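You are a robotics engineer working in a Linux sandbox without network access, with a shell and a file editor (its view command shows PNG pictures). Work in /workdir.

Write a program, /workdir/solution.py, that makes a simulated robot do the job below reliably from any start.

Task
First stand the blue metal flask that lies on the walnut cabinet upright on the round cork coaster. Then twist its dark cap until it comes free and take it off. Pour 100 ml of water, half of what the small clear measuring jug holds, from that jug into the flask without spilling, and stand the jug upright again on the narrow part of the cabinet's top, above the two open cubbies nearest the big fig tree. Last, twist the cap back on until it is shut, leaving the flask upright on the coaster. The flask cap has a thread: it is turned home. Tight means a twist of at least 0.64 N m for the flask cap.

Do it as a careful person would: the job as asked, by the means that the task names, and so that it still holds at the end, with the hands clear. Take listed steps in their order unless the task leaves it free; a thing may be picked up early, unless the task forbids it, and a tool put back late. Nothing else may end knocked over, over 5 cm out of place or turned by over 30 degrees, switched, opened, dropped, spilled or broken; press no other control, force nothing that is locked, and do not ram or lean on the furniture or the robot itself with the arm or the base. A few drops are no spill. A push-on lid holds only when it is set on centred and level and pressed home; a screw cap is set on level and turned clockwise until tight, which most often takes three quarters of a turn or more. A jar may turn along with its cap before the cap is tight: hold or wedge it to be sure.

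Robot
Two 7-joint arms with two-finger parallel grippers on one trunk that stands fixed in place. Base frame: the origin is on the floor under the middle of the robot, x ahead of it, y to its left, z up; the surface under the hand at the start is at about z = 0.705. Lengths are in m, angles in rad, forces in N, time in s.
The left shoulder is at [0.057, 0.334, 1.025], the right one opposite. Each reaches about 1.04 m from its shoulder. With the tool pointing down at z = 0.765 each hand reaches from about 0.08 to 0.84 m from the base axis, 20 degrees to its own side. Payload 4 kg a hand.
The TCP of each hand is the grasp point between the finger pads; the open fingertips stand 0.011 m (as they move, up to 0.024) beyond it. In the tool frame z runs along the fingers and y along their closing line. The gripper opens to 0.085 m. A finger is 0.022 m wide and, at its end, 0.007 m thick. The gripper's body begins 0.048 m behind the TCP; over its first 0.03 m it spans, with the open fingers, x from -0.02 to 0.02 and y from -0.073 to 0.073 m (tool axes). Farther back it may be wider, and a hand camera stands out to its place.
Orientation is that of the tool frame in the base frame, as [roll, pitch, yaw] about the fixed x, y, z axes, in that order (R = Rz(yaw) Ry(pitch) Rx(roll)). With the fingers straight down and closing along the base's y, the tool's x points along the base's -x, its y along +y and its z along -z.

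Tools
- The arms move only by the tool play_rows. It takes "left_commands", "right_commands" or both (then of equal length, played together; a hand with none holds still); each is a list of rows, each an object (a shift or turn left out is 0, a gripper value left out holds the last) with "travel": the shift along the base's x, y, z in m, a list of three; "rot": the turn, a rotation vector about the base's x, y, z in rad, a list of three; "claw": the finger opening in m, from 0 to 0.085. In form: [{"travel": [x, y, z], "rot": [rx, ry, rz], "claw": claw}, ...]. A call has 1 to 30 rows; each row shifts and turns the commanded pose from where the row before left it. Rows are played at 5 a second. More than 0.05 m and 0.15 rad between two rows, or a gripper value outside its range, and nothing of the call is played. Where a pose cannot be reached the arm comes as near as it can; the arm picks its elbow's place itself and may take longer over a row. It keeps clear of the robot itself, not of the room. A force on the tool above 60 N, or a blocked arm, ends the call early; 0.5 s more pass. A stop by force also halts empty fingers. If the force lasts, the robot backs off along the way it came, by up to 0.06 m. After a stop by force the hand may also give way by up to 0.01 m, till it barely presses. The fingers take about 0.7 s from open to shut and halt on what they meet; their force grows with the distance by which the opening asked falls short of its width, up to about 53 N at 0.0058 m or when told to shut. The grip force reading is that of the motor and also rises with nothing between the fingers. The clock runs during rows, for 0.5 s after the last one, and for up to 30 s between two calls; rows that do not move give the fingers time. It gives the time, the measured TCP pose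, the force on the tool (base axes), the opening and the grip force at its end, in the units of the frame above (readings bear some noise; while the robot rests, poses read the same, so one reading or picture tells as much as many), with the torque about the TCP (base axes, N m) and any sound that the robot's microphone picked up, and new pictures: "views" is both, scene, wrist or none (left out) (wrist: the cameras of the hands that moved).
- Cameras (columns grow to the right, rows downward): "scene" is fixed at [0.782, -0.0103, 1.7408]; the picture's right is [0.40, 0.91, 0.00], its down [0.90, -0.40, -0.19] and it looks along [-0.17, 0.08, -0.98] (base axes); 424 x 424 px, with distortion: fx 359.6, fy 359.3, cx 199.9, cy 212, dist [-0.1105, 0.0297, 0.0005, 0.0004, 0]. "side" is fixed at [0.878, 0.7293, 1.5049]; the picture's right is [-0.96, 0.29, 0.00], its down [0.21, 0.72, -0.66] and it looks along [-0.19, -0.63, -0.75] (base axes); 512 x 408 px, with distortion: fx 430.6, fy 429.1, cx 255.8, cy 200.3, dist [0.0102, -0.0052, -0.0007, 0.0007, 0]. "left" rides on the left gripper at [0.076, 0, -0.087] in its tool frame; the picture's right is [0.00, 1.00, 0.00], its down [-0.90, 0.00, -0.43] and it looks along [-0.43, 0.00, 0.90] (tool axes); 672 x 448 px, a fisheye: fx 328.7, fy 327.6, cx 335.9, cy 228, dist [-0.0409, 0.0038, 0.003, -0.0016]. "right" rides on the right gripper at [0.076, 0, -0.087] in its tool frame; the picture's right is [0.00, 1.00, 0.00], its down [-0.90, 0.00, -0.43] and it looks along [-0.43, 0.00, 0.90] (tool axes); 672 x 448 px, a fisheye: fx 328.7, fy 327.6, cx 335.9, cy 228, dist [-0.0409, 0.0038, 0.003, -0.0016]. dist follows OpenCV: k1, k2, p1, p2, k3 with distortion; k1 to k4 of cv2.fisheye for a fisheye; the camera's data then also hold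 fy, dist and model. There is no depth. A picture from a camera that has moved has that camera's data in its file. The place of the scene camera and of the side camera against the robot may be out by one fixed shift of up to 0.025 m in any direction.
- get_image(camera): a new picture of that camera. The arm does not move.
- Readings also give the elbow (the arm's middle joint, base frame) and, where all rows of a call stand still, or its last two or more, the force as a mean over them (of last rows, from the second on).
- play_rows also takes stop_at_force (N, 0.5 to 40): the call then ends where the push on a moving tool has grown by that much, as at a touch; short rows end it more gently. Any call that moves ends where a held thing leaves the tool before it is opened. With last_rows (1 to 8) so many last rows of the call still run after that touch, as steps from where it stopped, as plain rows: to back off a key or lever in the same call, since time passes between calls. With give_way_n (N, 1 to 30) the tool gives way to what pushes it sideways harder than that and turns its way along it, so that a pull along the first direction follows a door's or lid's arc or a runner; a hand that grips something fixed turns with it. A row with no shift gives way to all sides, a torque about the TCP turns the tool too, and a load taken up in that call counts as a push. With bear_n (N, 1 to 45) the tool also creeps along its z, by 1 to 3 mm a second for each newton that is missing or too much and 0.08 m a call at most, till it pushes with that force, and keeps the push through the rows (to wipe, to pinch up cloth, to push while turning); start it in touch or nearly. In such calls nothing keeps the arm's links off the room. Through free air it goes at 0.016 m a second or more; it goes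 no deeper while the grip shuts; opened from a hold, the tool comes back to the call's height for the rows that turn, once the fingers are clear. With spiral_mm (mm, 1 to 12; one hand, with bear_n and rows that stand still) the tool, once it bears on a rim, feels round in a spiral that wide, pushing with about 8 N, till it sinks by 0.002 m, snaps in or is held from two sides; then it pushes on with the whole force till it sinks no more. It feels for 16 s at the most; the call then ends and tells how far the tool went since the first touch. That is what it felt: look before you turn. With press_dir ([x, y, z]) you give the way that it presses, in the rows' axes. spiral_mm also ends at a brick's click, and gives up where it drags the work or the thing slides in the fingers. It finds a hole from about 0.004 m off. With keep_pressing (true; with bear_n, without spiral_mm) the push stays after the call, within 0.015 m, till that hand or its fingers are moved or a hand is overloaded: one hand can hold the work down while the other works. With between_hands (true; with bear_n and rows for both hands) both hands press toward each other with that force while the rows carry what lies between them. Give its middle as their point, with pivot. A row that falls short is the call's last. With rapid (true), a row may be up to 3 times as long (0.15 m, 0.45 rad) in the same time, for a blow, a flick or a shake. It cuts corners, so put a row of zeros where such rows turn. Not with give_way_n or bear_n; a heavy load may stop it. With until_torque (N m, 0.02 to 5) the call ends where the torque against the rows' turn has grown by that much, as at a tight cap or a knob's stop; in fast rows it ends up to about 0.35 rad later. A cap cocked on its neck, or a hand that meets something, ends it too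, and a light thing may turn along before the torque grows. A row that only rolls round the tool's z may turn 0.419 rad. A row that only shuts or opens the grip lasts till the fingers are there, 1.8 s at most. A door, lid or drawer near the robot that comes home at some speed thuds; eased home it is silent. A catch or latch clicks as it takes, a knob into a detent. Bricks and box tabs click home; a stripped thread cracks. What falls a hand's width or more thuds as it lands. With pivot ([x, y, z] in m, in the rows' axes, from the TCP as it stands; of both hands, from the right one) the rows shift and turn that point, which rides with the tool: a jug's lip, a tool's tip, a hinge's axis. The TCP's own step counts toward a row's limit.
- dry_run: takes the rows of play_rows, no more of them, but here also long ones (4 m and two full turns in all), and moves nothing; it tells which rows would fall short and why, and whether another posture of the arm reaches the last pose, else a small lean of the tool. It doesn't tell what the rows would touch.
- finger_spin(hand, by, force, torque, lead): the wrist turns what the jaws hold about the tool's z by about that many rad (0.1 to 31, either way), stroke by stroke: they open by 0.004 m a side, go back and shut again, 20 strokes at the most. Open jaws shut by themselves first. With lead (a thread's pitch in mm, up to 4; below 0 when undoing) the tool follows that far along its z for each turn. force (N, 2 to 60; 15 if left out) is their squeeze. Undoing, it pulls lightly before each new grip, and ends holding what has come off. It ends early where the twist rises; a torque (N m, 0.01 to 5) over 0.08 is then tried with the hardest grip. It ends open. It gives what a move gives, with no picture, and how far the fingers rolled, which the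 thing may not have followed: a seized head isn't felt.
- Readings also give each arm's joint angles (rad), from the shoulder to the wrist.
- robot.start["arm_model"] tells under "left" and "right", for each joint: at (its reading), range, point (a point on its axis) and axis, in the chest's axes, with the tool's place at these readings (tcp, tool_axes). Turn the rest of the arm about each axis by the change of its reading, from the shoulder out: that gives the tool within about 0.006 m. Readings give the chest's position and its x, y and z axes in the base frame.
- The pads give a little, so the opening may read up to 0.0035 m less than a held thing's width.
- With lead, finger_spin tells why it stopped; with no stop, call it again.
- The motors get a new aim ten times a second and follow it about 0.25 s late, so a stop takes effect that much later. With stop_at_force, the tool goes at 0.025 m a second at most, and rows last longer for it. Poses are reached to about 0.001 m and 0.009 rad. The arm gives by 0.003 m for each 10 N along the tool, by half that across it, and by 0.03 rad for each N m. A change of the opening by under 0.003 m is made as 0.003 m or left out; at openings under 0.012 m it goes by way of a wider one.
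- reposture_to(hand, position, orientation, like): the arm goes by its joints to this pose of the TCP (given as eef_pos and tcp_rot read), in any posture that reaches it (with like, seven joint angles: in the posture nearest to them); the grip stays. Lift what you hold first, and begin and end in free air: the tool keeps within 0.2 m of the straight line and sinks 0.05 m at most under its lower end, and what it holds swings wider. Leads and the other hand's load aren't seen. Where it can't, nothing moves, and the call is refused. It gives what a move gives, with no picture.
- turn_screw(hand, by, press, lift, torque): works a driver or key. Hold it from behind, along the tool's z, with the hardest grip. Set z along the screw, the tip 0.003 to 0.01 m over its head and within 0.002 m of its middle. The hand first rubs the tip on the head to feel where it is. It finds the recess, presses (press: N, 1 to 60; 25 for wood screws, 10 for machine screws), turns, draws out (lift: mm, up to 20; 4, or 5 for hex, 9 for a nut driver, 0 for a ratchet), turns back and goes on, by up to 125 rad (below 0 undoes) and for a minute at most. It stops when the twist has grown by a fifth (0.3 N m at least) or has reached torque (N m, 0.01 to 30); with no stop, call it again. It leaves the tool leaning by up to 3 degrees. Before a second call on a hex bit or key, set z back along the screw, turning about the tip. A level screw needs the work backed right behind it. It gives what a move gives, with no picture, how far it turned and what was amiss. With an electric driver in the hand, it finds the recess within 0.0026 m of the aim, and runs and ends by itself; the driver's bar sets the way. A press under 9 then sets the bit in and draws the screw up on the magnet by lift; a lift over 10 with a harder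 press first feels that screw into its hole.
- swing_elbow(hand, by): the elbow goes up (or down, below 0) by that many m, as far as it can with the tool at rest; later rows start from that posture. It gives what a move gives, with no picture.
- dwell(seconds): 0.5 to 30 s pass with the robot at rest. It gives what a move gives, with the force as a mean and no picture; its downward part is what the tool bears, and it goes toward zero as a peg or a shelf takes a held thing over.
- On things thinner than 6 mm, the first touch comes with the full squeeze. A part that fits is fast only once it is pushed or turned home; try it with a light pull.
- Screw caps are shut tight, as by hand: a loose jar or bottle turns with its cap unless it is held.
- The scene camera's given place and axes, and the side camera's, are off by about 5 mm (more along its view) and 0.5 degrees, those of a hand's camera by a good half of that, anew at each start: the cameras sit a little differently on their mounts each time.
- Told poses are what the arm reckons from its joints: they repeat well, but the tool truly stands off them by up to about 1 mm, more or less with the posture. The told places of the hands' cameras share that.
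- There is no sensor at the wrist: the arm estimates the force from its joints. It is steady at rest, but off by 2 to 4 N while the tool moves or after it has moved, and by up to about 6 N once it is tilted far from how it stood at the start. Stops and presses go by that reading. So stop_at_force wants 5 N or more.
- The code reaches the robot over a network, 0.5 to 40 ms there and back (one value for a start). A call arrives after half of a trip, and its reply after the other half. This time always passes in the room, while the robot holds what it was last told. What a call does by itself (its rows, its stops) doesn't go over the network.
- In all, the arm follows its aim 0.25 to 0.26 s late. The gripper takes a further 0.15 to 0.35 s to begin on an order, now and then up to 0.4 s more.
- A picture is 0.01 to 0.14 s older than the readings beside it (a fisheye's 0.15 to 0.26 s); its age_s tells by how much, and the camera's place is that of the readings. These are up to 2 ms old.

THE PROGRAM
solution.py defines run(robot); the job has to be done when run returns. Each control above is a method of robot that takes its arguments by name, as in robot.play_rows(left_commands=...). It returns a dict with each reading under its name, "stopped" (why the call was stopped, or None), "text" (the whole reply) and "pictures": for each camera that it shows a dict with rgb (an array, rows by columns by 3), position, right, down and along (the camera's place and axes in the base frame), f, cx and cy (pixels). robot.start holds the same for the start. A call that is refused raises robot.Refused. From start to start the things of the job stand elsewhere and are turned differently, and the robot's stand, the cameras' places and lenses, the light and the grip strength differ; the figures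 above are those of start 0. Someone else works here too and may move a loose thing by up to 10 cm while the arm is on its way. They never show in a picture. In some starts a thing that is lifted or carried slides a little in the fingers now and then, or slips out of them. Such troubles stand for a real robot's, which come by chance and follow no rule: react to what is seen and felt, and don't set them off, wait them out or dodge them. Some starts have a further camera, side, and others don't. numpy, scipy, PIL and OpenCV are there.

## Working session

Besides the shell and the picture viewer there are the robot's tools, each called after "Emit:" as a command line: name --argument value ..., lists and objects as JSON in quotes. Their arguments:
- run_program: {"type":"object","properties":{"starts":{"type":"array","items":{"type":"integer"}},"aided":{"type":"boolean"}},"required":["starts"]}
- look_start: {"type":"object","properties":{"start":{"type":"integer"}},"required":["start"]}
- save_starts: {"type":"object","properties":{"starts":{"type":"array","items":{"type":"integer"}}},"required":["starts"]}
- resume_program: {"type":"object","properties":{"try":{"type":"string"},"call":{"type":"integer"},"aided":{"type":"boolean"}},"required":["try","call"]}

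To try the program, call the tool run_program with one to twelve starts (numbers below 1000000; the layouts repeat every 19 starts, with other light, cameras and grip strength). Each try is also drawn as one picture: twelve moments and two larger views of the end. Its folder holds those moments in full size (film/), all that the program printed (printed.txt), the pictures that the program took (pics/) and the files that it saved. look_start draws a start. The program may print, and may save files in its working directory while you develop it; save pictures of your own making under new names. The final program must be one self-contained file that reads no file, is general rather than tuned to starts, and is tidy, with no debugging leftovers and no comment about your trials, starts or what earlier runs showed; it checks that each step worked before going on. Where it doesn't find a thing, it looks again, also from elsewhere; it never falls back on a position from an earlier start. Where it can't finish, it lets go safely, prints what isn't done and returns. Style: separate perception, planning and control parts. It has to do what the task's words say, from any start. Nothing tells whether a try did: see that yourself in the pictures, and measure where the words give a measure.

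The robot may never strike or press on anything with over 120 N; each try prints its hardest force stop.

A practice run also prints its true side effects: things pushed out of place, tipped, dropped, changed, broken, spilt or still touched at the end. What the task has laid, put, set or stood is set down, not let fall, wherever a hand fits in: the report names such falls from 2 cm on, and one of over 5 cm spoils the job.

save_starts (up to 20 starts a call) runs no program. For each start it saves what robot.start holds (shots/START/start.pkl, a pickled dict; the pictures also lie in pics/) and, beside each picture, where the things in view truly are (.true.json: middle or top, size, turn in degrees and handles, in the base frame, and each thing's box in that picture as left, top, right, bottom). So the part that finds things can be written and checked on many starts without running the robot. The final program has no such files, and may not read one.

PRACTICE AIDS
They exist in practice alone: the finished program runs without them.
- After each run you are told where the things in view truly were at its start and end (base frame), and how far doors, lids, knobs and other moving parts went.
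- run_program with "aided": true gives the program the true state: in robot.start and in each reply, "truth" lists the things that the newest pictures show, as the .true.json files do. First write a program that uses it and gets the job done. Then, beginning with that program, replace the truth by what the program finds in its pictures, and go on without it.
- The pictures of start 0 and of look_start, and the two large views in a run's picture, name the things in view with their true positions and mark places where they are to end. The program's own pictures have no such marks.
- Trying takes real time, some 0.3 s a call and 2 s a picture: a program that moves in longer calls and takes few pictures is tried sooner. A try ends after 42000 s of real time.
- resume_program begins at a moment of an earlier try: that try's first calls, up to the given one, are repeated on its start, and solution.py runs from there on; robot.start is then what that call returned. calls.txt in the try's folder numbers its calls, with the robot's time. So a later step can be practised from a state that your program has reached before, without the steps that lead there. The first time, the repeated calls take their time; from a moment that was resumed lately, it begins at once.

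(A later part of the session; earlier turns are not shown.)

```bash
cd /workdir && cat src/30_plan* 
```

```text
# ----------------------------------------------------------------------------------------------
# Planning: kinematics, clearance and the choice of postures
# ----------------------------------------------------------------------------------------------

class Chain:
    """Kinematics of one arm, on stacks of postures."""

    SWIVELS = rad([0, -25, 25, -50, 50, -75, 75])
    EASY_NM, LIFTS_NM, BEARS_NM = 32.0, 34.3, 36.5

    def __init__(self, start, hand):
        model = start["arm_model"][hand]
        axes, origin = np.array(start["chest axes"], float).T, np.array(start["chest position"], float)
        self.at = np.array(model["at"])
        self.low, self.high = np.array(model["range"]).T
        self.points = np.array(model["point"]) @ axes.T + origin
        self.axes = unit(np.array(model["axis"]) @ axes.T)
        tool_axes = Rotation.from_matrix(axes @ np.array(model["tool_axes"]).T).as_matrix()
        self.tool = pose(axes @ np.array(model["tcp"]) + origin, tool_axes)
        self.cross = np.array([np.cross(np.eye(3), a) for a in self.axes])
        tool, points, straight = (x[0] for x in self.forward(np.zeros((1, 7))))
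        self.straight_tool, self.signs = tool[:3, :3], np.sign(straight[::2, 2])
        self.shoulder = np.array([*points[0, :2], points[1, 2]])
        self.inward = -np.sign(self.shoulder[1])
        self.upper, self.fore, self.wrist = np.diff([*points[1::2, 2], tool[2, 3]])

    def forward(self, q):
        """Tool poses, and a point on and the direction of each joint's axis."""
        angles, n = q - self.at, len(q)
        R, t = np.tile(np.eye(3), (n, 1, 1)), np.zeros((n, 3))
        points, axes = np.empty((n, 7, 3)), np.empty((n, 7, 3))
        for i, K in enumerate(self.cross):
            points[:, i], axes[:, i] = R @ self.points[i] + t, R @ self.axes[i]
            a = angles[:, i, None, None]
            R = R @ (np.eye(3) + np.sin(a) * K + (1 - np.cos(a)) * (K @ K))
            t = points[:, i] - R @ self.points[i]
        T = np.tile(np.eye(4), (n, 1, 1))
        T[:, :3, :3], T[:, :3, 3] = R, t
        return T @ self.tool, points, axes

    def solve(self, q, goals, rounds=3):
        """Least joint motion toward the goals, as the robot makes it; also the miss and the joints' places."""
        for k in range(rounds + 1):
            T, points, axes = self.forward(q)
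            E = goals[..., :3, :3] @ np.swapaxes(T[:, :3, :3], 1, 2)
            spin = 0.5 * np.stack([E[:, 2, 1] - E[:, 1, 2], E[:, 0, 2] - E[:, 2, 0], E[:, 1, 0] - E[:, 0, 1]], 1)
            error = np.concatenate([goals[..., :3, 3] - T[:, :3, 3], 0.3 * spin], 1)
            if k == rounds:
                return q, np.linalg.norm(error, axis=1) + (np.trace(E, axis1=1, axis2=2) < 1), points
            Jt = np.concatenate([np.cross(axes, T[:, None, :3, 3] - points), 0.3 * axes], 2)
            step = (Jt @ np.linalg.solve(np.swapaxes(Jt, 1, 2) @ Jt + 2e-5 * np.eye(6), error[..., None]))[..., 0]
            step *= np.minimum(1, 0.4 / np.maximum(np.abs(step).max(1, keepdims=True), 1e-9))
            q = np.clip(q + step, self.low, self.high)

    def stretch(self, T):
        """Distance from the shoulder to the wrist."""
        return np.linalg.norm(T[..., :3, 3] - self.wrist * T[..., :3, 2] - self.shoulder, axis=-1)

    def postures(self, T):
        """Postures that reach a pose: several places of the elbow, with either set of the wrist."""
        line = T[:3, 3] - self.wrist * T[:3, 2] - self.shoulder
        length = np.clip(np.linalg.norm(line), 0.15, self.upper + self.fore - 1e-3)
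        line = unit(line)
        side = unit(np.cross(UP, line))
        along = (self.upper ** 2 - self.fore ** 2 + length ** 2) / (2 * length)
        found = []
        for swivel in self.SWIVELS:
            out = np.cos(swivel) * np.cross(line, side) + np.sin(swivel) * side
            elbow = along * line + np.sqrt(self.upper ** 2 - along ** 2) * out
            a1, q2 = bearing(elbow), np.arccos(elbow[2] / self.upper)
            R = turn(z=a1) @ turn(y=q2)
            fore = R.T @ unit(length * line - elbow)
            a3, q4 = bearing(fore), np.arccos(np.clip(fore[2], -1, 1))
            M = (R @ turn(z=a3) @ turn(y=q4)).T @ T[:3, :3] @ self.straight_tool.T
            for flip in (1, -1):
                a5, a7 = bearing(flip * M[:2, 2]), np.arctan2(flip * M[2, 1], -flip * M[2, 0])
                q1, q3, q5, q7 = self.signs * [a1, a3, a5, a7]
                found.append([q1, q2, q3, q4, q5, flip * np.arccos(np.clip(M[2, 2], -1, 1)), q7])
        q, miss, _ = self.solve(np.clip(found, self.low, self.high), T, 5)
        return q[miss < 1e-3]

    def crossing(self, joints):
        """How far the elbow stands out toward the other arm."""
        side = unit(np.cross(UP, joints[:, 5] - self.shoulder))
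        return self.inward * ((joints[:, 3] - self.shoulder) * side).sum(1) - 0.05

    def strain(self, q, joints, tools, load):
        """Torque (N m) of the arm's and the load's weight about the joint that lifts the upper arm."""
        elbow, wrist, hand = (p - joints[:, 1] for p in (joints[:, 3], joints[:, 5], tools[..., :3, 3]))
        weighted = 19.42 * elbow + 30.29 * wrist + 3.45 * tools[..., :3, 2] + (load.weight if load else 0) * hand
        return (weighted * ring(1, 0, self.signs[0] * q[:, 0])).sum(1)

    def slack(self, q):
        """Angle left to the nearest joint stop."""
        return np.minimum(q - self.low, self.high - q).min(-1)


def balls(centres, radius):
    centres = np.atleast_2d(np.asarray(centres, float))
    return np.column_stack([centres, np.broadcast_to(radius, len(centres))])


def moved_balls(T, shape):
    return balls(apply(T, shape[:, :3]), shape[:, 3])


def hand_shape(opening):
    """Balls that cover the hand, in the tool frame."""
    y, out = opening / 2, 0.013 * (1 - (opening / FULL_OPEN) ** 2)
    paired = [(0, y + 0.004, out + 0.003, 0.012), (0, y + 0.010, out - 0.025, 0.016),
              (0, 0.7 * y + 0.027, -0.050, 0.019), (0, 0.3 * y + 0.035, -0.085, 0.019), (0.050, 0.024, -0.153, 0.029)]
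    single = [(0, 0, -0.075, 0.026), (0, 0, -0.125, 0.040), (0, 0, -0.165, 0.040), (0, 0, -0.21, 0.040),
              (0, 0, -0.26, 0.042), (0.079, 0, -0.100, 0.023), (-0.042, 0, -0.105, 0.025)]
    return np.array(single + [(x, s * y, z, r) for x, y, z, r in paired for s in (1, -1)])


def arm_balls(joints):
    """Centres and radii of balls along the upper arm and the forearm."""
    shoulder, elbow, wrist = (joints[..., i, None, :] for i in (1, 3, 5))
    f, g = np.linspace(0.2, 1, 6)[:, None], np.linspace(0.2, 1, 5)[:, None]
    centres = np.concatenate([shoulder + f * (elbow - shoulder), elbow + g * (wrist - elbow)], -2)
    return centres, np.array([0.055] * 5 + [0.068] + [0.05] * 4 + [0.06])


def arm_bodies(chain, postures, opening, load=None):
    """Balls that cover a whole arm with its hand and load, in one posture or in several."""
    tools, joints, _ = chain.forward(np.atleast_2d(postures))
    riding = hand_shape(opening) if load is None else np.concatenate([hand_shape(opening), load.balls])
    return np.concatenate([*(balls(*arm_balls(j)) for j in joints), *(moved_balls(T, riding) for T in tools)])


SHAPES = {
    "flask": balls([(0, 0, z) for z in np.linspace(0.02, FLASK_H - 0.02, 7)], 0.039),
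    "cap": balls(np.concatenate([ring(0.02, z, around(6)) for z in (0.012, CAP_H - 0.012)]), 0.016),
    "jug": balls(np.concatenate([ring(jug_radius(z) - 0.010, z, around(12)) for z in np.linspace(0.011, 0.137, 6)]
                                + [[(HANDLE_X, 0, z) for z in (0.04, 0.065, 0.09, 0.115)]]
                                + [[(-0.078, 0, 0.127), (0.060, 0, 0.136)]]), 0.012),
}
WEIGHTS = {"flask": 4.0, "cap": 0.4, "jug": 4.0}


def posts_of(world):
    """What stands or lies on the top, as upright posts: x, y, radius and the height of the upper end."""
    posts = list(world.cabinet.clutter)
    if world.flask is not None and lies(world.flask):
        posts += [(*apply(world.flask, (0, 0, z))[:2], 0.036, TOP_Z + 2 * FLASK_R) for z in np.linspace(0.02, 0.2, 7)]
    elif world.flask is not None:
        x, y, z = world.flask[:3, 3]
        posts += [(x, y, FLASK_R, z + (FLASK_H if world.capped else SHOULDER_H)), (x, y, NECK_R, z + MOUTH_H)]
    if world.cap is not None:
        posts += [(*world.cap[:2, 3], FLASK_R, TOP_Z + CAP_H)]
    if world.jug is not None:
        parts = [(0.0, JUG_RIM_R, JUG_H), (0.045, 0.027, JUG_H), (-0.07, 0.013, 0.137), (-0.089, 0.014, 0.137)]
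        posts += [(*apply(world.jug, (x, 0, 0))[:2], r, TOP_Z + h) for x, r, h in parts]
    return np.array(posts)


class Room:
    """What a moving arm has to stay clear of: the wall, the top, the things on it and the other arm."""

    def __init__(self, world, bodies=None):
        self.cabinet, self.posts, self.bodies = world.cabinet, posts_of(world), bodies
        self.wall = world.cabinet.HALF_DEPTH

    def clearance(self, centres, radii, above_top=True):
        """Least gap of each set of balls (..., n, 3)."""
        free = self.wall - (centres - self.cabinet.origin) @ self.cabinet.back
        if above_top:
            free = np.minimum(free, centres[..., 2] - TOP_Z + 0.008)
        x, y, radius, top = self.posts.T
        out, over = np.hypot(centres[..., :1] - x, centres[..., 1:2] - y) - radius, centres[..., 2:] - top
        free = np.minimum(free, np.where((out > 0) & (over > 0), np.hypot(out, over), np.maximum(out, over)).min(-1))
        if self.bodies is not None:
            c = self.bodies[:, :3]
            squares = (centres ** 2).sum(-1)[..., None] - 2 * centres @ c.T + (c ** 2).sum(-1)
            free = np.minimum(free, (np.sqrt(np.maximum(squares, 0)) - self.bodies[:, 3]).min(-1))
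        return (free - radii).min(-1)

    def arm_clearance(self, joints):
        return self.clearance(*arm_balls(joints)) - 0.015


class Leg:
    """A stretch of tool poses, with the grip on what is carried along and the room they move in.

    The hand and the load may have rooms of their own, which leave out what they are meant to come close to.
    An escape may begin closer to things than a route otherwise may, as long as it comes no closer.
    """

    least_bend = 0.0

    def __init__(self, keys, room, opening, load=None, hand_room=None, load_room=None, aloft=True, escape=False):
        self.keys, self.opening, self.load, self.aloft, self.escape = list(keys), opening, load, aloft, escape
        self.room, self.hand_room, self.load_room = room, hand_room or room, load_room or room

    def reversed(self):
        back = copy.copy(self)
        back.keys = self.keys[::-1]
        return back

    def tool_clearance(self, poses):
        parts = [(hand_shape(self.opening), self.hand_room, True)]
        parts += [(self.load.balls, self.load_room, self.aloft)] if self.load else []
        gaps = [room.clearance(apply(poses, shape[:, :3]), shape[:, 3], aloft) for shape, room, aloft in parts]
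        return min(g.min() + self.escape * np.clip(0.013 - g[0], 0, 0.015) for g in gaps)


class Route:
    """Legs that one arm goes through without a change of posture, and how well it can."""

    MIN_GAP, GOOD_GAP, MIN_SLACK, GOOD_SLACK = 0.010, 0.04, 0.08, 0.3

    def __init__(self, legs, cost=0.0, **details):
        self.legs, self.cost = legs, cost
        self.__dict__.update(details)
        self.postures = self.score = self.away = None

    @property
    def start(self):
        return self.legs[0].keys[0]

    def after(self, leg, **details):
        self.legs = [leg, *self.legs]
        self.__dict__.update(details)
        return self

    def reversed(self):
        back = copy.copy(self)
        back.legs, back.postures = [leg.reversed() for leg in self.legs[::-1]], self.postures[::-1]
        return back

    def rate(self, chain, starts=None, near=None):
        """Picks the best first posture, out of the given ones or of all; False if none gets through."""
        spare = chain.upper + chain.fore - max(chain.stretch(np.array(leg.keys)).max() for leg in self.legs)
        if spare < 0.003:
            return False
        tool_gap, paths = self.GOOD_GAP, []
        for leg in self.legs:
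            paths.append(densify(leg.keys, 0.035, 0.16))
            tool_gap = min(tool_gap, leg.tool_clearance(paths[-1]))
            if tool_gap < self.MIN_GAP:
                return False
        q = chain.postures(self.start) if starts is None else np.atleast_2d(starts)
        if not len(q):
            return False
        trace, gaps, fits = [q], [self.legs[0].room.arm_clearance(chain.forward(q)[1])], np.ones(len(q), bool)
        begun, crossing, worst = starts is not None, np.zeros(len(q)), np.zeros(len(q))
        for leg, path in zip(self.legs, paths):
            for T in path:
                q, miss, joints = chain.solve(q, T)
                strain, lifting = chain.strain(q, joints, T, leg.load), trace[-1][:, 1] - q[:, 1] > 0.005
                fits &= (miss < 1.5e-3) & (np.abs(q - trace[-1]).max(1) < 0.6) & (np.abs(q[:, 5]) >= leg.least_bend)
                fits &= strain < np.where(lifting, chain.LIFTS_NM, chain.BEARS_NM) + 0.4 * begun
                if not fits.any():
                    return False
                crossing, worst = np.maximum(crossing, chain.crossing(joints)), np.maximum(worst, strain)
                trace.append(q)
                gaps.append(leg.room.arm_clearance(joints))
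        trace, gaps = np.array(trace), np.array(gaps)
        slacks, jumps, bend = chain.slack(trace), np.abs(np.diff(trace, axis=0)).max(2), np.abs(trace[..., 5]).min(0)
        fits &= gaps.min(0) > np.minimum(self.MIN_GAP, gaps[0] - 0.003 if begun else 1)
        fits &= slacks.min(0) > np.minimum(self.MIN_SLACK, slacks[0] - 0.01 if begun else 1)
        if not fits.any():
            return False
        score = ((tool_gap + np.minimum(gaps.min(0), self.GOOD_GAP)) / self.GOOD_GAP + min(spare / 0.03, 1)
                 + np.minimum(slacks.min(0) / self.GOOD_SLACK, 1) - np.maximum(0.4 - bend, 0) - 3 * crossing
                 - 0.05 * (jumps + 5 * np.maximum(jumps - 0.3, 0)).sum(0) - 0.3 * np.maximum(worst - chain.EASY_NM, 0))
        away = np.zeros(len(q)) if near is None else 0.08 * np.abs(trace[0] - near).sum(1)
        k = np.argmax(np.where(fits, score - away, -np.inf))
        self.postures, self.score, self.away = trace[:, k], score[k] - self.cost, away[k]
        return True


def best_routes(chain, routes, starts=None, near=None, enough=6):
    """The first few routes that can be gone, best first; the routes come in order of preference."""
    good = list(itertools.islice((r for r in routes if r.rate(chain, starts, near)), enough))
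    return sorted(good, key=lambda route: route.away - route.score)


def ranked(routes, count=6):
    """The first few of these rated routes, best first."""
    return sorted(itertools.islice(routes, count), key=lambda route: -route.score)


def best(routes, count=6):
    return next(iter(ranked(routes, count)), None)
```

```bash
cd /workdir && cat src/35_moves* 
```

```text
# ----------------------------------------------------------------------------------------------
# Planning: grips, and the routes for each part of the job
# ----------------------------------------------------------------------------------------------

class Grip:
    """How a hand takes a thing: the tool's pose in the thing's frame, the opening before, and the width held."""

    def __init__(self, thing, tool, opening, width, cost=0.0, from_above=False):
        self.thing, self.tool, self.opening, self.width = thing, tool, opening, width
        self.cost, self.from_above, self.weight, self.unslid = cost, from_above, WEIGHTS[thing], self

    @property
    def balls(self):
        return moved_balls(inverse(self.tool), SHAPES[self.thing])

    def before(self, T):
        return shifted(T, 0.07 * UP) if self.from_above else backed(T, 0.10)

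    @property
    def has_slid(self):
        return differs(self.tool, self.unslid.tool, 0.005, 0.1)

    def slid_to(self, tool):
        slid = copy.copy(self)
        slid.tool = tool
        return slid


def spread(step, limit):
    """Angles about zero, the smallest first."""
    return rad(sorted(range(-limit, limit + 1, step), key=abs))


def round_grips(thing, height, pitches):
    return [Grip(thing, pose(height * UP, facing(0, rad(pitch))), FULL_OPEN, 2 * FLASK_R, 0.1 * rank)
            for rank, pitch in enumerate(pitches)]


def handle_grip(yaw, pitch, height, opening, width, cost):
    on_handle = pose((HANDLE_X, 0, height), turn(y=-HANDLE_SLANT) @ facing(rad(yaw), rad(pitch)))
    return Grip("jug", backed(on_handle, 0.006), opening, width, cost)


def rim_grip(angle, side, pitch):
    on_wall = pose((jug_radius(0.128), 0, 0.134), turn(y=rad(5)) @ facing(side * np.pi / 2, rad(pitch)))
    return Grip("jug", pose(R=turn(z=rad(angle))) @ on_wall, 0.04, 0.007, 0.3 + (60 - pitch) / 50, from_above=True)


STAND_GRIPS = round_grips("flask", 0.14, (20, 30, 10, 40, 0))
HOLD_GRIPS = round_grips("flask", 0.06, (12, 20))
CAP_GRIPS = round_grips("cap", CAP_H - 0.019, (35, 45, 30, 60))
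POUR_GRIPS = [handle_grip(yaw, pitch, 0.085, 0.032, 0.010, 0.1 * rank)
              for rank, pitch in enumerate((20, 10, 30)) for yaw in (-90, 90)]
JUG_GRIPS = ([handle_grip(0, pitch, 0.10, 0.05, 0.021, 0.0) for pitch in (30, 15, 50)] + POUR_GRIPS
             + [rim_grip(sign * angle, side, pitch) for pitch in (60, 50, 75) for angle in range(50, 151, 20)
                for sign in (1, -1) for side in (1, -1)])

# Shifts out of a tight place: away from the shoulder, to the left, and up.
OUTLETS = [(-0.03, 0, 0.12), (-0.12, 0, 0.08), (-0.10, 0, 0.22), (0, 0, 0.14), (0.06, 0, 0.13),
           (0, 0.05, 0.14), (0, -0.05, 0.14), (0.05, 0.08, 0.08), (0.05, -0.08, 0.08)]


def cap_seat(flask):
    return flask @ pose((FLASK_H - CAP_H) * UP)


def pouring_pose(flask, azimuth, tilt):
    """The jug at this tilt: its lip closes in on the mouth, and stays over it once water can run."""
    tilts = (0, rad(40), POUR_READY)
    short, above = np.interp(tilt, tilts, (0.075, 0.035, 0.008)), np.interp(tilt, tilts, (0.045, 0.035, 0.020))
    R = turn(z=azimuth) @ turn(y=tilt)
    return pose(flask[:3, 3] + (MOUTH_H + above) * UP - short * level(azimuth) - R @ JUG_LIP, R)


class Planner:
    """Routes for one arm in a given world, past the given bodies of the other arm."""

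    def __init__(self, chain, world, bodies=None):
        self.chain, self.world, self.bodies = chain, world, bodies

    def room(self, **changes):
        return Room(self.world.but(**changes), self.bodies)

    def heading(self, point):
        return bearing(point - self.chain.shoulder)

    def feasible(self, *legs):
        return Route(legs).rate(self.chain)

    def reach(self, grip, place):
        T = place @ grip.tool
        return Leg([grip.before(T), T], self.room(**{grip.thing: place}), grip.opening,
                   hand_room=self.room(**{grip.thing: None}))

    def leave(self, grip, place):
        return self.reach(grip, place).reversed()

    def carry(self, grip, places, aloft=False):
        """A thing that stands right at the wall may be lifted along it."""
        room, load_room, cabinet = self.room(**{grip.thing: None}), self.room(**{grip.thing: None}), self.world.cabinet
        from_top = places[0][2, 3] < TOP_Z + 0.04 and len(places) > 1
        if from_top:
            shape = moved_balls(places[0], SHAPES[grip.thing])
            hindmost = ((shape[:, :3] - cabinet.origin) @ cabinet.back + shape[:, 3]).max()
            load_room.wall = max(room.wall, hindmost + 0.013)
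        return Leg([P @ grip.tool for P in places], room, grip.width, grip, None, load_room, aloft, from_top)

    def upright_ways(self, A, B):
        """Places of a thing on its way from A to B: straight, by a detour toward the arm, or over everything."""
        low = max(A[2, 3], B[2, 3], TOP_Z + 0.05)
        off_wall = -0.01 * self.world.cabinet.back * (A[2, 3] < TOP_Z + 0.02)
        a, b = shifted(at_height(A, low), off_wall), at_height(B, low)
        middle = between(a, b, [0.5])[0]
        yield 0.0, [A, a, b, B]
        for detour in (0.10, 0.20):
            yield detour, [A, a, shifted(middle, -detour * level(self.heading(middle[:3, 3]))), b, B]
        yield 0.4, [A, a, at_height(a, TOP_Z + 0.28), at_height(B, TOP_Z + 0.28), B]

    def turned_places(self, grip, foot, step, limit):
        """Upright places at this foot, by how far they turn the hand from the arm's own heading."""
        for offset in spread(step, limit):
            yield abs(offset), standing(foot, self.heading(foot) + offset - bearing(grip.tool[:3, 2]))

    def looks(self, target, distance, dips, outward, opening):
        """Poses of an empty hand whose camera looks at the target from this distance, about this steeply."""
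        for offset, (rank, dip), roll in itertools.product(spread(20, 40), enumerate(rad(dips)), (0, np.pi)):
            yaw = self.heading(target) + self.chain.inward * outward + offset
            R = facing(yaw, dip - np.cos(roll) * CAMERA_DIP, roll)
            T = pose(target - R @ (CAMERA_AT + distance * CAMERA_ALONG), R)
            yield Route([Leg([T], self.room(), opening)], (0.3 + 2 * abs(outward)) * abs(offset) + 0.2 * rank)

    def stand_ups(self, grip, start):
        """Legs that take the held flask from wherever it is onto the coaster, and the hand away from it."""
        T = start @ grip.tool
        for (turned, goal), height, long_way in itertools.product(
                self.turned_places(grip, self.world.seat, 15, 45), (0.25, 0.33), (False, True)):
            swing = sweep(at_height(T, TOP_Z + height), at_height(goal @ grip.tool, TOP_Z + height), long_way)
            places = [key @ inverse(grip.tool) for key in swing]
            yield Route([self.carry(grip, [start, places[0]]), self.carry(grip, places, aloft=True),
                         self.carry(grip, [places[-1], goal]), self.leave(grip, goal)],
                        grip.cost + 0.3 * turned, grip=grip, goal=goal)

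    def flask_moves(self):
        """Take the flask, lying or standing, and stand it on the coaster."""
        flask = self.world.flask
        for grip in STAND_GRIPS:
            for place in [flask] if lies(flask) else [P for _, P in self.turned_places(grip, flask[:3, 3], 20, 40)]:
                take = self.reach(grip, place)
                if self.feasible(take):
                    moves = self.stand_ups(grip, place) if lies(flask) else self.puts(grip, place, [self.world.seat])
                    yield from best_routes(self.chain, (route.after(take) for route in moves), enough=3)

    def holds(self, station=None):
        """Take the standing flask low on its body; with a station, also carry it there."""
        for grip in HOLD_GRIPS:
            for turned, place in self.turned_places(grip, self.world.flask[:3, 3], 15, 60):
                take = self.reach(grip, place)
                if station is None:
                    yield Route([take], grip.cost + 0.2 * turned, grip=grip, place=place, goal=place)
                elif self.feasible(take):
                    yield from (r.after(take, place=place) for r in self.puts(grip, place, [station], False))

    def twists(self, grips):
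        """Strokes about the flask's axis from one turn of the hand to another, and the cap's way off its seat."""
        flask, bare = self.world.flask, self.room(flask=None)
        opened = self.room(capped=False)
        heading = self.heading(flask[:3, 3])
        for width, grip, middle in itertools.product(rad([90, 70, 50, 35, 25]), grips, spread(10, 60)):
            yaws = heading + middle + width * np.linspace(-0.5, 0.5, 5)
            keys = [cap_seat(standing(flask[:3, 3], yaw)) @ grip.tool for yaw in yaws]
            lifted = [shifted(key, 0.05 * UP) for key in keys[::-1]]
            away = shifted(lifted[-1], -0.10 * level(yaws[0]))
            to_and_fro = [*keys, *keys[-2::-1], *keys[1:]]
            strokes = Leg([grip.before(keys[0]), *to_and_fro], self.room(), FULL_OPEN, hand_room=bare)
            strokes.least_bend = 0.3
            yield Route([strokes,
                         Leg([keys[-1], lifted[0]], opened, grip.width, grip, bare, bare),
                         Leg([*lifted, away], opened, grip.width, grip)],
                        grip.cost + (np.pi / 2 - width) + 0.2 * abs(middle), grip=grip, yaws=(yaws[0], yaws[-1]))

    def cap_takes(self, grips):
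        """Take the cap from where it stands on the top."""
        for grip in grips:
            for turned, place in self.turned_places(grip, self.world.cap[:3, 3], 20, 60):
                yield Route([self.reach(grip, place), self.carry(grip, [place, shifted(place, 0.1 * UP)])],
                            grip.cost + 0.2 * turned, grip=grip, place=place)

    def cap_spots(self):
        """Free spots out of the way of the flask, those that are handy for this arm first."""
        handy = self.chain.shoulder + 0.66 * level(self.heading(self.world.seat) - self.chain.inward * rad(25))
        spots = [spot for spot in self.free_spots("cap", 0.06) if span(spot, self.world.seat) > 0.2]
        return sorted(spots, key=lambda spot: span(spot, handy))

    def cap_puts(self, grip):
        """Stand the held cap on the top."""
        for spot in self.cap_spots():
            for turned, goal in self.turned_places(grip, spot, 30, 30):
                yield Route([self.carry(grip, [shifted(goal, 0.1 * UP), goal]), self.leave(grip, goal)],
                            0.2 * turned, grip=grip, goal=goal)

    def cap_moves(self, spots):
        """Take the cap and stand it on one of these spots."""
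        for take in best_routes(self.chain, self.cap_takes(CAP_GRIPS)):
            moves = self.puts(take.grip, take.place, spots)
            yield from best_routes(self.chain, (route.after(take.legs[0]) for route in moves), enough=2)

    def tilt(self, grip, azimuth):
        places = [pouring_pose(self.world.flask, azimuth, tilt) for tilt in (0, rad(40), POUR_READY, POUR_STEEPEST)]
        return Leg([P @ grip.tool for P in places], self.room(jug=None), grip.width, grip,
                   load_room=self.room(jug=None, flask=None))

    def tilts(self, grip, start):
        """Bring the held jug to the flask and tip it."""
        for turned, place in self.turned_places(grip, self.world.flask[:3, 3], 12, 72):
            azimuth = bearing(place[:3, 0])
            tilt = self.tilt(grip, azimuth)
            if self.feasible(tilt):
                for detour, way in self.upright_ways(start, pouring_pose(self.world.flask, azimuth, 0)):
                    yield Route([self.carry(grip, way), tilt], grip.cost + detour + 0.1 * turned,
                                grip=grip, azimuth=azimuth)

    def pours(self):
        """Take the jug where it stands and pour from it."""
        for grip in POUR_GRIPS:
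            take = self.reach(grip, self.world.jug)
            if self.feasible(take):
                yield from best_routes(self.chain, (r.after(take) for r in self.tilts(grip, self.world.jug)), enough=4)

    def puts(self, grip, start, goals, leave=True):
        """Stand the held thing on one of these goals: whole poses, or spots where any turn will do."""
        for rank, spot in enumerate(goals):
            for turned, goal in [(0.0, spot)] if spot.ndim == 2 else self.turned_places(grip, spot, 15, 60):
                end = self.leave(grip, goal)
                if self.feasible(self.carry(grip, [goal]), end):
                    for detour, way in self.upright_ways(start, goal):
                        yield Route([self.carry(grip, way)] + [end] * leave,
                                    grip.cost + detour + 0.2 * turned + 0.03 * rank, grip=grip, goal=goal)

    def free_spots(self, thing, margin, narrow_only=False):
        """Spots on the top where this thing would stand well clear of all else."""
        spots = self.world.cabinet.spots(margin, narrow_only)
        radius = JUG_RIM_R if thing == "jug" else FLASK_R
        gaps = self.room(**{thing: None}).clearance((spots + 0.03 * UP)[:, None], radius, False)
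        return spots[(gaps > 0.04) & (span(spots, self.world.seat) > COASTER_R + radius + 0.05)]

    def jug_spots(self):
        """Free spots on the narrow top, those near its middle first."""
        middle = self.world.cabinet.point(-0.02, 0.08)
        return sorted(self.free_spots("jug", 0.085, True), key=lambda spot: span(spot, middle))

    def jug_moves(self):
        """Take the jug and stand it on the narrow top."""
        for grip in JUG_GRIPS:
            take = self.reach(grip, self.world.jug)
            if self.feasible(take):
                moves = self.puts(grip, self.world.jug, self.jug_spots())
                yield from best_routes(self.chain, (route.after(take) for route in moves), enough=2)

    def stagings(self, pourer):
        """Move the jug to a place and a turn from which the pourer can take it by the handle and pour."""
        jug = self.world.jug
        takes = best_routes(self.chain, (Route([self.reach(g, jug)], g.cost, grip=g) for g in JUG_GRIPS), enough=12)
        handy = pourer.chain.shoulder + 0.68 * level(pourer.heading(self.world.seat) - pourer.chain.inward * rad(22))
        spots = sorted(self.free_spots("jug", 0.085), key=lambda spot: span(spot, handy))
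        for foot, side in itertools.product(spots[:40:4], POUR_GRIPS[:2]):
            for turned, goal in pourer.turned_places(side, foot, 25, 75):
                moves = (Route([take.legs[0], self.carry(take.grip, way), self.leave(take.grip, goal)],
                               take.cost + detour + 0.2 * turned, grip=take.grip, goal=goal)
                         for take in takes[:6] if self.feasible(self.leave(take.grip, goal))
                         for detour, way in self.upright_ways(jug, goal))
                for move in best_routes(self.chain, moves, enough=3)[:1]:
                    pour = next(Planner(pourer.chain, pourer.world.but(jug=goal), pourer.bodies).pours(), None)
                    if pour:
                        move.score += pour.score
                        yield move

    def outlets(self, q, T, opening, load):
        """Straight ways from a pose into freer air: where each ends, and the posture there."""
        yield T, q
        for shift in OUTLETS:
            end = shifted(T, turn(z=self.heading(T[:3, 3])) @ shift)
            way = Route([Leg([T, end], self.room(), opening, load, escape=True)])
            if way.rate(self.chain, q):
                yield end, way.postures[-1]

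    def transit(self, q, T, route, opening, load):
        """A way from the posture q and pose T to the route's start: poses, then postures (or none), then poses."""
        room = self.room()
        ends = (q, T), (route.postures[0], route.start)
        pairs = list(itertools.product(*(itertools.islice(self.outlets(*end, opening, load), 4) for end in ends)))
        pairs.sort(key=lambda pair: gap(T, pair[0][0])[0] + gap(route.start, pair[1][0])[0])
        for long_way, ((A, _), (B, _)) in itertools.product((False, True), pairs):
            keys = [T, *sweep(A, B, long_way), route.start]
            whole = Route([Leg(keys, room, opening, load, escape=True), *route.legs], route.cost)
            if whole.rate(self.chain, q) and whole.score > route.score - 0.7:
                return keys, None, None
        for lift, ((A, a), (B, b)) in itertools.product((0.0, 0.3), pairs):
            raised = lift * np.eye(7)[1]
            stops = [a, a - raised, b - raised, b] if lift else [a, b]
            postures = np.concatenate([np.linspace(*ends, 25) for ends in zip(stops, stops[1:])])
            tools, joints, _ = self.chain.forward(postures)
            leg, arm_gaps = Leg([], room, opening, load), room.arm_clearance(joints)
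            needed = np.clip(min(leg.tool_clearance(tools[[0, -1]]), *arm_gaps[[0, -1]]) - 0.008, 0.02, 0.045)
            borne = self.chain.strain(postures, joints, tools, load).max() < self.chain.LIFTS_NM
            if borne and min(leg.tool_clearance(tools), arm_gaps.min()) > needed:
                return [T, A], stops, [B, route.start]
        return None
```

```bash
cd /workdir && cat src/25_eyes*; grep gauge runs/024_*/log.txt
```

```text
# ----------------------------------------------------------------------------------------------
# Perception: finding and following the things
# ----------------------------------------------------------------------------------------------

FIXED = 1e-6


def lying(middle, yaw):
    """A flask on its side with its cap toward this bearing."""
    axis = level(yaw)
    return pose(middle - FLASK_H / 2 * axis, np.column_stack([-UP, np.cross(UP, axis), axis]))


def resting(foot, world):
    """An upright flask here, on the coaster or beside it."""
    raised = world.coaster is not None and span(foot, world.seat) < COASTER_R
    return at_height(pose(foot), TOP_Z + raised * COASTER_H)


def settled(thing, place, world):
    """A measured pose, brought to rest on the top."""
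    if lies(place):
        return lying(at_height(place @ pose(FLASK_H / 2 * UP), TOP_Z + FLASK_R)[:3, 3], bearing(place[:3, 2]))
    if thing == "flask":
        return resting(apply(place, 0.1 * UP), world)
    yaw = bearing(place[:3, 0]) if thing == "jug" else 0.0
    return at_height(standing(place[:3, 3], yaw), TOP_Z + (thing == "coaster") * COASTER_H)


def end_for_end(flask):
    """The lying flask the other way round, which shows nearly the same outline."""
    return lying(apply(flask, (FLASK_H / 2 + 0.009) * UP), bearing(-flask[:3, 2]))


def clears_hand(thing, places, tool):
    """Whether a held thing at these places keeps out of the hand's camera and palm."""
    front = apply(tool, [(0.095, 0, -0.085), (0.065, 0, -0.085), (0.02, 0, -0.048), (-0.02, 0, -0.048)])
    centres, radii = apply(places, SHAPES[thing][:, :3]), SHAPES[thing][:, 3:]
    return (np.linalg.norm(centres[..., None, :] - front, axis=-1) > radii - 0.007).all((-2, -1))


def rough_cabinet(views):
    """The pose of the top, with its front to the robot, whose outline best matches what the views show as wood."""
    step, half, middle = 0.01, 110, np.array([0.6, 0.0, TOP_Z])
    steps = np.arange(-half, half + 1)
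    points = middle + step * np.stack(np.meshgrid(steps, steps, 0), -1)[:, :, 0]
    votes = (view.shows(points) * np.where(is_warm(view.colours(view.project(points))), 1, -2) for view in views)
    wood = np.clip(sum(votes), -1, 1).astype(np.float32)
    back, left = np.meshgrid(np.arange(-0.45, 0.27, step), np.arange(-0.54, 0.41, step))
    flat = Cabinet(np.eye(4))
    inside = flat.margin(flat.point(back, left))
    template = (np.sign(inside) * (np.abs(inside) < 0.08)).astype(np.float32)
    matches = []
    for yaw in range(-90, 91, 2):
        turned = cv2.warpAffine(wood, cv2.getRotationMatrix2D((half, half), yaw, 1), wood.shape)
        _, score, _, (column, row) = cv2.minMaxLoc(cv2.matchTemplate(turned, template, cv2.TM_CCORR))
        shift = ((column - half) * step - back[0, 0], (row - half) * step - left[0, 0], 0)
        matches.append((score, standing(middle, rad(yaw)) @ pose(shift)))
    return max(matches, key=lambda match: match[0])[1]


def fit_cabinet(views, place, shift):
    return Fit(views, lambda values: (cabinet_edges, nudged(place, values)), (shift, shift, FIXED, FIXED, FIXED, shift))


class Eyes:
    """Calibrates the cameras, and finds the cabinet and the things in their pictures."""

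    STEP, MENISCUS = 0.01, 0.0011
    FAINT, ENOUGH, SURE = 0.33, 0.46, 0.62

    def __init__(self, robot, arms):
        self.robot, self.arms, self.water = robot, arms, 0.03
        self.pictures, self.taken_at = dict(robot.start["pictures"]), 0
        scene = self.pictures["scene"]
        axes = np.column_stack([scene[axis] for axis in ("right", "down", "along")])
        self.scene = pose(scene["position"], Rotation.from_matrix(axes).as_matrix())
        self.mounts = {}
        for hand in HANDS:
            view = View(self.pictures[hand], CAMERA_MOUNT)
            self.mounts[hand] = self.aligned(view, finger_edges, np.eye(4), (0.002, 0.002, 0.0035), 0.004)

    @staticmethod
    def aligned(view, shape, place, shifts, turns):
        """The camera's true pose, from a shape whose place is known."""
        fit = Fit([view], lambda values: (shape, nudged(place, values, view.place)), (*shifts, turns, turns, turns))
        return place @ inverse(fit.pose) @ view.place if fit.score > 0.3 else view.place

    def calls(self):
        return sum(arm.calls for arm in self.arms.values())

    def views(self, cameras, world=None, thing=None):
        """Views for finding this thing; the pictures serve until an arm is told anything."""
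        if self.taken_at != self.calls():
            self.arms[HANDS[0]].wait(0.5)
            self.pictures, self.taken_at = {}, self.calls()
        for camera in cameras:
            if camera not in self.pictures:
                self.pictures[camera] = self.robot.get_image(camera=camera)["pictures"][camera]
        opaque = {arm: arm.grip for arm in self.arms.values() if arm.grip and arm.grip.thing not in (thing, "jug")}
        blocks = [arm_bodies(arm.chain, arm.q, arm.opening, opaque.get(arm)) for arm in self.arms.values()]
        blocks += [moved_balls(getattr(world, name), SHAPES[name]) for name in ("flask", "cap")
                   if world and name != thing and getattr(world, name) is not None]
        places = {"scene": self.scene, **{hand: arm.pose @ self.mounts[hand] for hand, arm in self.arms.items()}}
        close = [hand for hand, arm in self.arms.items() if arm.grip and arm.grip.thing == thing != "jug"]
        return [View(self.pictures[c], places[c], np.concatenate(blocks), 3 if c in close else 1) for c in cameras]

    def cabinet(self):
        """Finds the top, and with it corrects the place of the scene camera."""
        scene, *hands = views = self.views(["scene", *HANDS])
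        fit = fit_cabinet(hands, rough_cabinet(views), 0.017)
        if fit.score < self.FAINT:
            return None
        self.scene = self.aligned(scene, cabinet_edges, fit.pose, (0.015, 0.015, 0.015), 0.006)
        return Cabinet(fit.pose)

    def refine(self, world):
        """Measures the top anew from close by, and corrects the scene camera by it and by the things on it."""
        scene, *hands = self.views(["scene", *HANDS])
        world.cabinet = Cabinet(fit_cabinet(hands, world.cabinet.frame, 0.004).pose)

        def edges(eyes):
            parts = [(cabinet_edges, world.cabinet.frame)]
            for thing in ("coaster", "flask", "jug"):
                places = np.tile(getattr(world, thing), (len(eyes), 1, 1))
                parts.append((self.shape(thing, world, np.full(len(eyes), self.water), places), places[0]))
            return [edge.moved(place) for shape, place in parts for edge in shape(apply(inverse(place), eyes))]
        self.scene = self.aligned(scene, edges, np.eye(4), (0.015, 0.015, 0.015), 0.006)

    @staticmethod
    def shape(thing, world, water, poses):
        return {"coaster": coaster_edges, "cap": cap_edges,
                "flask": lambda eyes: flask_edges(eyes, world.capped, poses[:, 2, 2].min() < 0.7),
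                "jug": lambda eyes: jug_edges(eyes, water, poses[:, 2, :3])}[thing]

    def fit(self, thing, world, views, place, spreads, centre=None):
        """The thing's pose near this place; for the jug, a seventh value moves the water in it."""
        def model(values):
            poses = nudged(place, values, centre)
            return self.shape(thing, world, self.water + values[:, 6], poses), poses
        return Fit(views, model, (*spreads, 0.007 if thing == "jug" else FIXED))

    def fit_on_top(self, thing, world, views, place):
        middle = apply(place, (0, 0, FLASK_H / 2)) if lies(place) else place[:3, 3]
        yaw = 0.15 if thing == "jug" or lies(place) else FIXED
        return self.fit(thing, world, views, place, (0.007, 0.007, 0.0008, 0.002, 0.002, yaw), pose(middle))

    def hypotheses(self, thing, world, views, near):
        """Places on the top, anywhere or near a pose, at which the pictures show the thing's colour."""
        spots = world.cabinet.spots(0.03, step=self.STEP)
        if near is not None:
            spots = spots[span(spots, near[:3, 3]) < (0.25 if thing == "flask" else 0.14)]
        taken = posts_of(world.but(cap=None)) + (0, 0, 0.02, 0) if thing == "cap" else world.cabinet.clutter
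        x, y, radius, _ = taken.T
        spots = spots[(np.hypot(spots[:, :1] - x, spots[:, 1:2] - y) > radius).all(1)]

        def coloured(test, *points):
            votes = [view.shows(p) * (2 * test(view.colours(view.project(p))) - 1) for view in views for p in points]
            return np.sum(votes, 0) > 0.5 * np.sum(np.abs(votes), 0)
        if thing != "flask":
            faces = {"coaster": (is_cork, COASTER_H), "cap": (is_dark, CAP_H), "jug": (is_pale, self.water)}
            test, height = faces[thing]
            probes = (spots + offset for offset in ring(0.02, height, around(5)))
            return [pose(spot + (thing == "coaster") * COASTER_H * UP) for spot in spots[coloured(test, *probes)]]
        probes = (spots + z * UP for z in (0.08, 0.11, 0.14, 0.16))
        places = [resting(spot, world) for spot in spots[coloured(is_blue, *probes)]]
        middles = spots + FLASK_R * UP
        middles = middles[coloured(is_blue, middles)]
        for yaw in around(36):
            probes = (middles + offset * level(yaw) for offset in (-0.08, -0.05, 0.03, 0.06, 0.09))
            places += [lying(middle, yaw) for middle in middles[coloured(is_blue, *probes)]]
        return places

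    def likeliest(self, thing, world, views, places, step):
        """The few of these places, which lie about a step apart, at which the pictures look most like the thing."""
        places, chosen = np.array(places), []
        total, count = np.zeros((2, len(places)))
        for view, first in itertools.product(views, range(0, len(places), 200)):
            part = places[first:first + 200]
            outline = Outline(view, self.shape(thing, world, np.full(len(part), self.water), part), part)
            width = 0.7 * step * view.focal[0] / np.median(np.linalg.norm(part[:, :3, 3] - view.place[:3, 3], axis=1))
            responses = outline.responses(np.zeros(1), max(width, 1.5))[..., 0]
            total[first:first + 200] += (np.tanh(responses) * outline.shown).sum(1)
            count[first:first + 200] += outline.shown.sum(1)
        for place in places[np.argsort(-total / (count + 20))]:
            if all(differs(place, earlier, 2.5 * step, 40 * step) for earlier in chosen):
                chosen.append(place)
            if len(chosen) == 6:
                break
        return chosen

    def locate(self, thing, world, camera, anywhere=False):
        """Where a thing stands or lies on the top, or None if this camera does not show it well enough."""
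        views, known = self.views([camera], world, thing), getattr(world, thing)

        def unmoved(fit):
            return known is not None and not differs(fit.pose, known, 0.015, 0.2)

        def merit(fit):
            return (fit.score + 0.1 * unmoved(fit)) * (fit.count >= 35)

        def best_fit(fits, places):
            fits = fits + [self.fit_on_top(thing, world, views, place) for place in places]
            return max(fits, key=merit, default=None)
        fit = best_fit([], [] if known is None else [known])
        if not fit or merit(fit) < self.SURE:
            places = self.hypotheses(thing, world, views, None if anywhere else known)
            fit = best_fit([fit] if fit else [], self.likeliest(thing, world, views, places, self.STEP))
            if fit and thing == "jug":
                fit = best_fit([fit], [standing(fit.pose[:3, 3], yaw) for yaw in around(18)])
        if fit and lies(fit.pose):
            ends = fit, self.fit_on_top(thing, world, views, end_for_end(fit.pose))
            fit = max(ends, key=lambda end: end.evidence + 8 * unmoved(end))
        if not fit or merit(fit) < self.ENOUGH:
            return None
        return settled(thing, self.fit_on_top(thing, world, views, settled(thing, fit.pose, world)).pose, world)

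    def distance(self, camera, place):
        eye = self.scene if camera == "scene" else self.arms[camera].pose @ self.mounts[camera]
        return gap(eye, place)[0]

    def capped(self, world, cameras):
        """Whether the standing flask looks more as if its cap were on it than off."""
        def evidence(capped):
            views = (self.views([camera], world, "flask") for camera in cameras)
            return sum(self.fit_on_top("flask", world.but(capped=capped), view, world.flask).evidence for view in views)
        return evidence(True) > evidence(False)

    def gauge(self, world, camera):
        """The water (ml) in the standing jug, or None if its level does not show."""
        fit = self.fit_on_top("jug", world, self.views([camera], world, "jug"), world.jug)
        if fit.score < self.FAINT or fit.errors[6] > 0.0015:
            return None
        self.water += fit.values[6]
        return volume_to(self.water - self.MENISCUS)

    def track(self, thing, world, arm, cameras):
        """The pose of a held thing, which may have slid along the finger pads, or None.

        The cap shows little of its tilt, and a flask that is held low shows neither end; these are not measured.
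        """
        views, unslid = self.views(cameras, world, thing), arm.pose @ inverse(arm.grip.unslid.tool)
        swing = 0.005 if thing == "cap" else 0.05
        sink = FIXED if arm.grip.unslid in HOLD_GRIPS else 0.005
        closing = arm.pose[:3, 1]
        across = unit(np.cross(closing, arm.held[:3, 2]))
        pads = pose(arm.pose[:3, 3], np.column_stack([across, closing, np.cross(across, closing)]))
        steps = itertools.product(range(-4, 5), range(-10, 6), range(-8, 9))
        grid = nudged(arm.held, np.array([(0.005 * x, 0, sink * z, 0, swing * a, 0) for x, z, a in steps]), pads)
        slid = self.likeliest(thing, world, views, grid[clears_hand(thing, grid, arm.pose)], 0.005)
        spreads = (0.004, 0.001, 0.8 * sink, 0.003, swing, 0.03 if thing == "jug" else FIXED)
        fits = [self.fit(thing, world, views, place, spreads, pads) for place in (arm.held, unslid, *slid)]
        fit = max(fits, key=lambda fit: (clears_hand(thing, fit.pose, arm.pose), fit.evidence + 4 * (fit is fits[0])))
        return fit.pose if fit.score > self.FAINT else None
runs/024_start42/log.txt:  look13 gauge right 196.86297412890102 level 31.2
runs/024_start42/log.txt:  look15 gauge right 199.743152742573 level 31.6
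runs/024_start42/log.txt:  look59 gauge left 99.83951847194346 level 18.5
runs/024_start42/log.txt:  look61 gauge left 99.40223095811103 level 18.4
runs/024_start62/log.txt:  look13 gauge right 198.91411156401685 level 31.5
runs/024_start62/log.txt:  look15 gauge right 197.88402547302766 level 31.3
runs/024_start62/log.txt:  look55 gauge left 98.63329649184789 level 18.3
runs/024_start62/log.txt:  look57 gauge left 100.80511187087863 level 18.6
runs/024_start68/log.txt:  look13 gauge right 199.50010030165913 level 31.5
runs/024_start68/log.txt:  look15 gauge right 199.74185565076618 level 31.6
runs/024_start68/log.txt:  look62 gauge left 99.60086223752324 level 18.4
runs/024_start68/log.txt:  look64 gauge left 98.60106685535334 level 18.3
runs/024_start82/log.txt:  look13 gauge right 197.77119060190037 level 31.3
runs/024_start82/log.txt:  look15 gauge right 197.71919950938675 level 31.3
runs/024_start82/log.txt:  look88 gauge left 97.17857833108467 level 18.1
runs/024_start82/log.txt:  look90 gauge left 97.84838851712534 level 18.2
runs/024_start83/log.txt:  look13 gauge right 198.22573611350356 level 31.4
runs/024_start83/log.txt:  look15 gauge right 198.8980203691012 level 31.5
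runs/024_start83/log.txt:  look62 gauge left 125.44562108695912 level 21.9
runs/024_start83/log.txt:  look64 gauge left 94.20445007384079 level 17.7
runs/024_start83/log.txt:  look66 gauge right 95.85388843679927 level 17.9
runs/024_start84/log.txt:  look13 gauge right 197.57875673761362 level 31.3
runs/024_start84/log.txt:  look15 gauge right 196.1330091543659 level 31.1
runs/024_start84/log.txt:  look62 gauge left 94.71670988439773 level 17.8
runs/024_start84/log.txt:  look64 gauge left 94.92908073551452 level 17.8
runs/024_start85/log.txt:  look13 gauge right 197.4852664082459 level 31.3
runs/024_start85/log.txt:  look15 gauge right 197.57148226872138 level 31.3
runs/024_start85/log.txt:  look62 gauge left 101.3010805727234 level 18.6
runs/024_start85/log.txt:  look64 gauge left 101.35831274347193 level 18.7
runs/024_start86/log.txt:  look13 gauge right 198.00980434024996 level 31.4
runs/024_start86/log.txt:  look15 gauge right 198.29340890042928 level 31.4
runs/024_start86/log.txt:  look71 gauge left 100.84313385645102 level 18.6
runs/024_start86/log.txt:  look73 gauge left 100.63839187479557 level 18.6
runs/024_start88/log.txt:  look13 gauge left 197.4800256902753 level 31.3
runs/024_start88/log.txt:  look15 gauge left 199.59284421725474 level 31.6
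runs/024_start88/log.txt:  look65 gauge left 96.17246667683706 level 18.0
runs/024_start88/log.txt:  look67 gauge left 96.00039679381025 level 17.9
runs/024_start90/log.txt:  look13 gauge right 198.36330311183679 level 31.4
runs/024_start90/log.txt:  look15 gauge right 198.20198617467813 level 31.4
runs/024_start90/log.txt:  look79 gauge right 98.8877336746922 level 18.3
runs/024_start90/log.txt:  look81 gauge right 100.0119926209391 level 18.5
runs/024_start92/log.txt:  look13 gauge right 199.42693904721236 level 31.5
runs/024_start92/log.txt:  look15 gauge right 196.52905178373246 level 31.2
runs/024_start92/log.txt:  look54 gauge right 95.69642182319639 level 17.9
runs/024_start92/log.txt:  look56 gauge right 97.41898072586643 level 18.1
runs/024_start95/log.txt:  look13 gauge right 198.81276284770388 level 31.5
runs/024_start95/log.txt:  look15 gauge right 201.21678173650972 level 31.8
runs/024_start95/log.txt:  look72 gauge left 98.1151564938769 level 18.2
runs/024_start95/log.txt:  look74 gauge left 97.40976635362007 level 18.1
```

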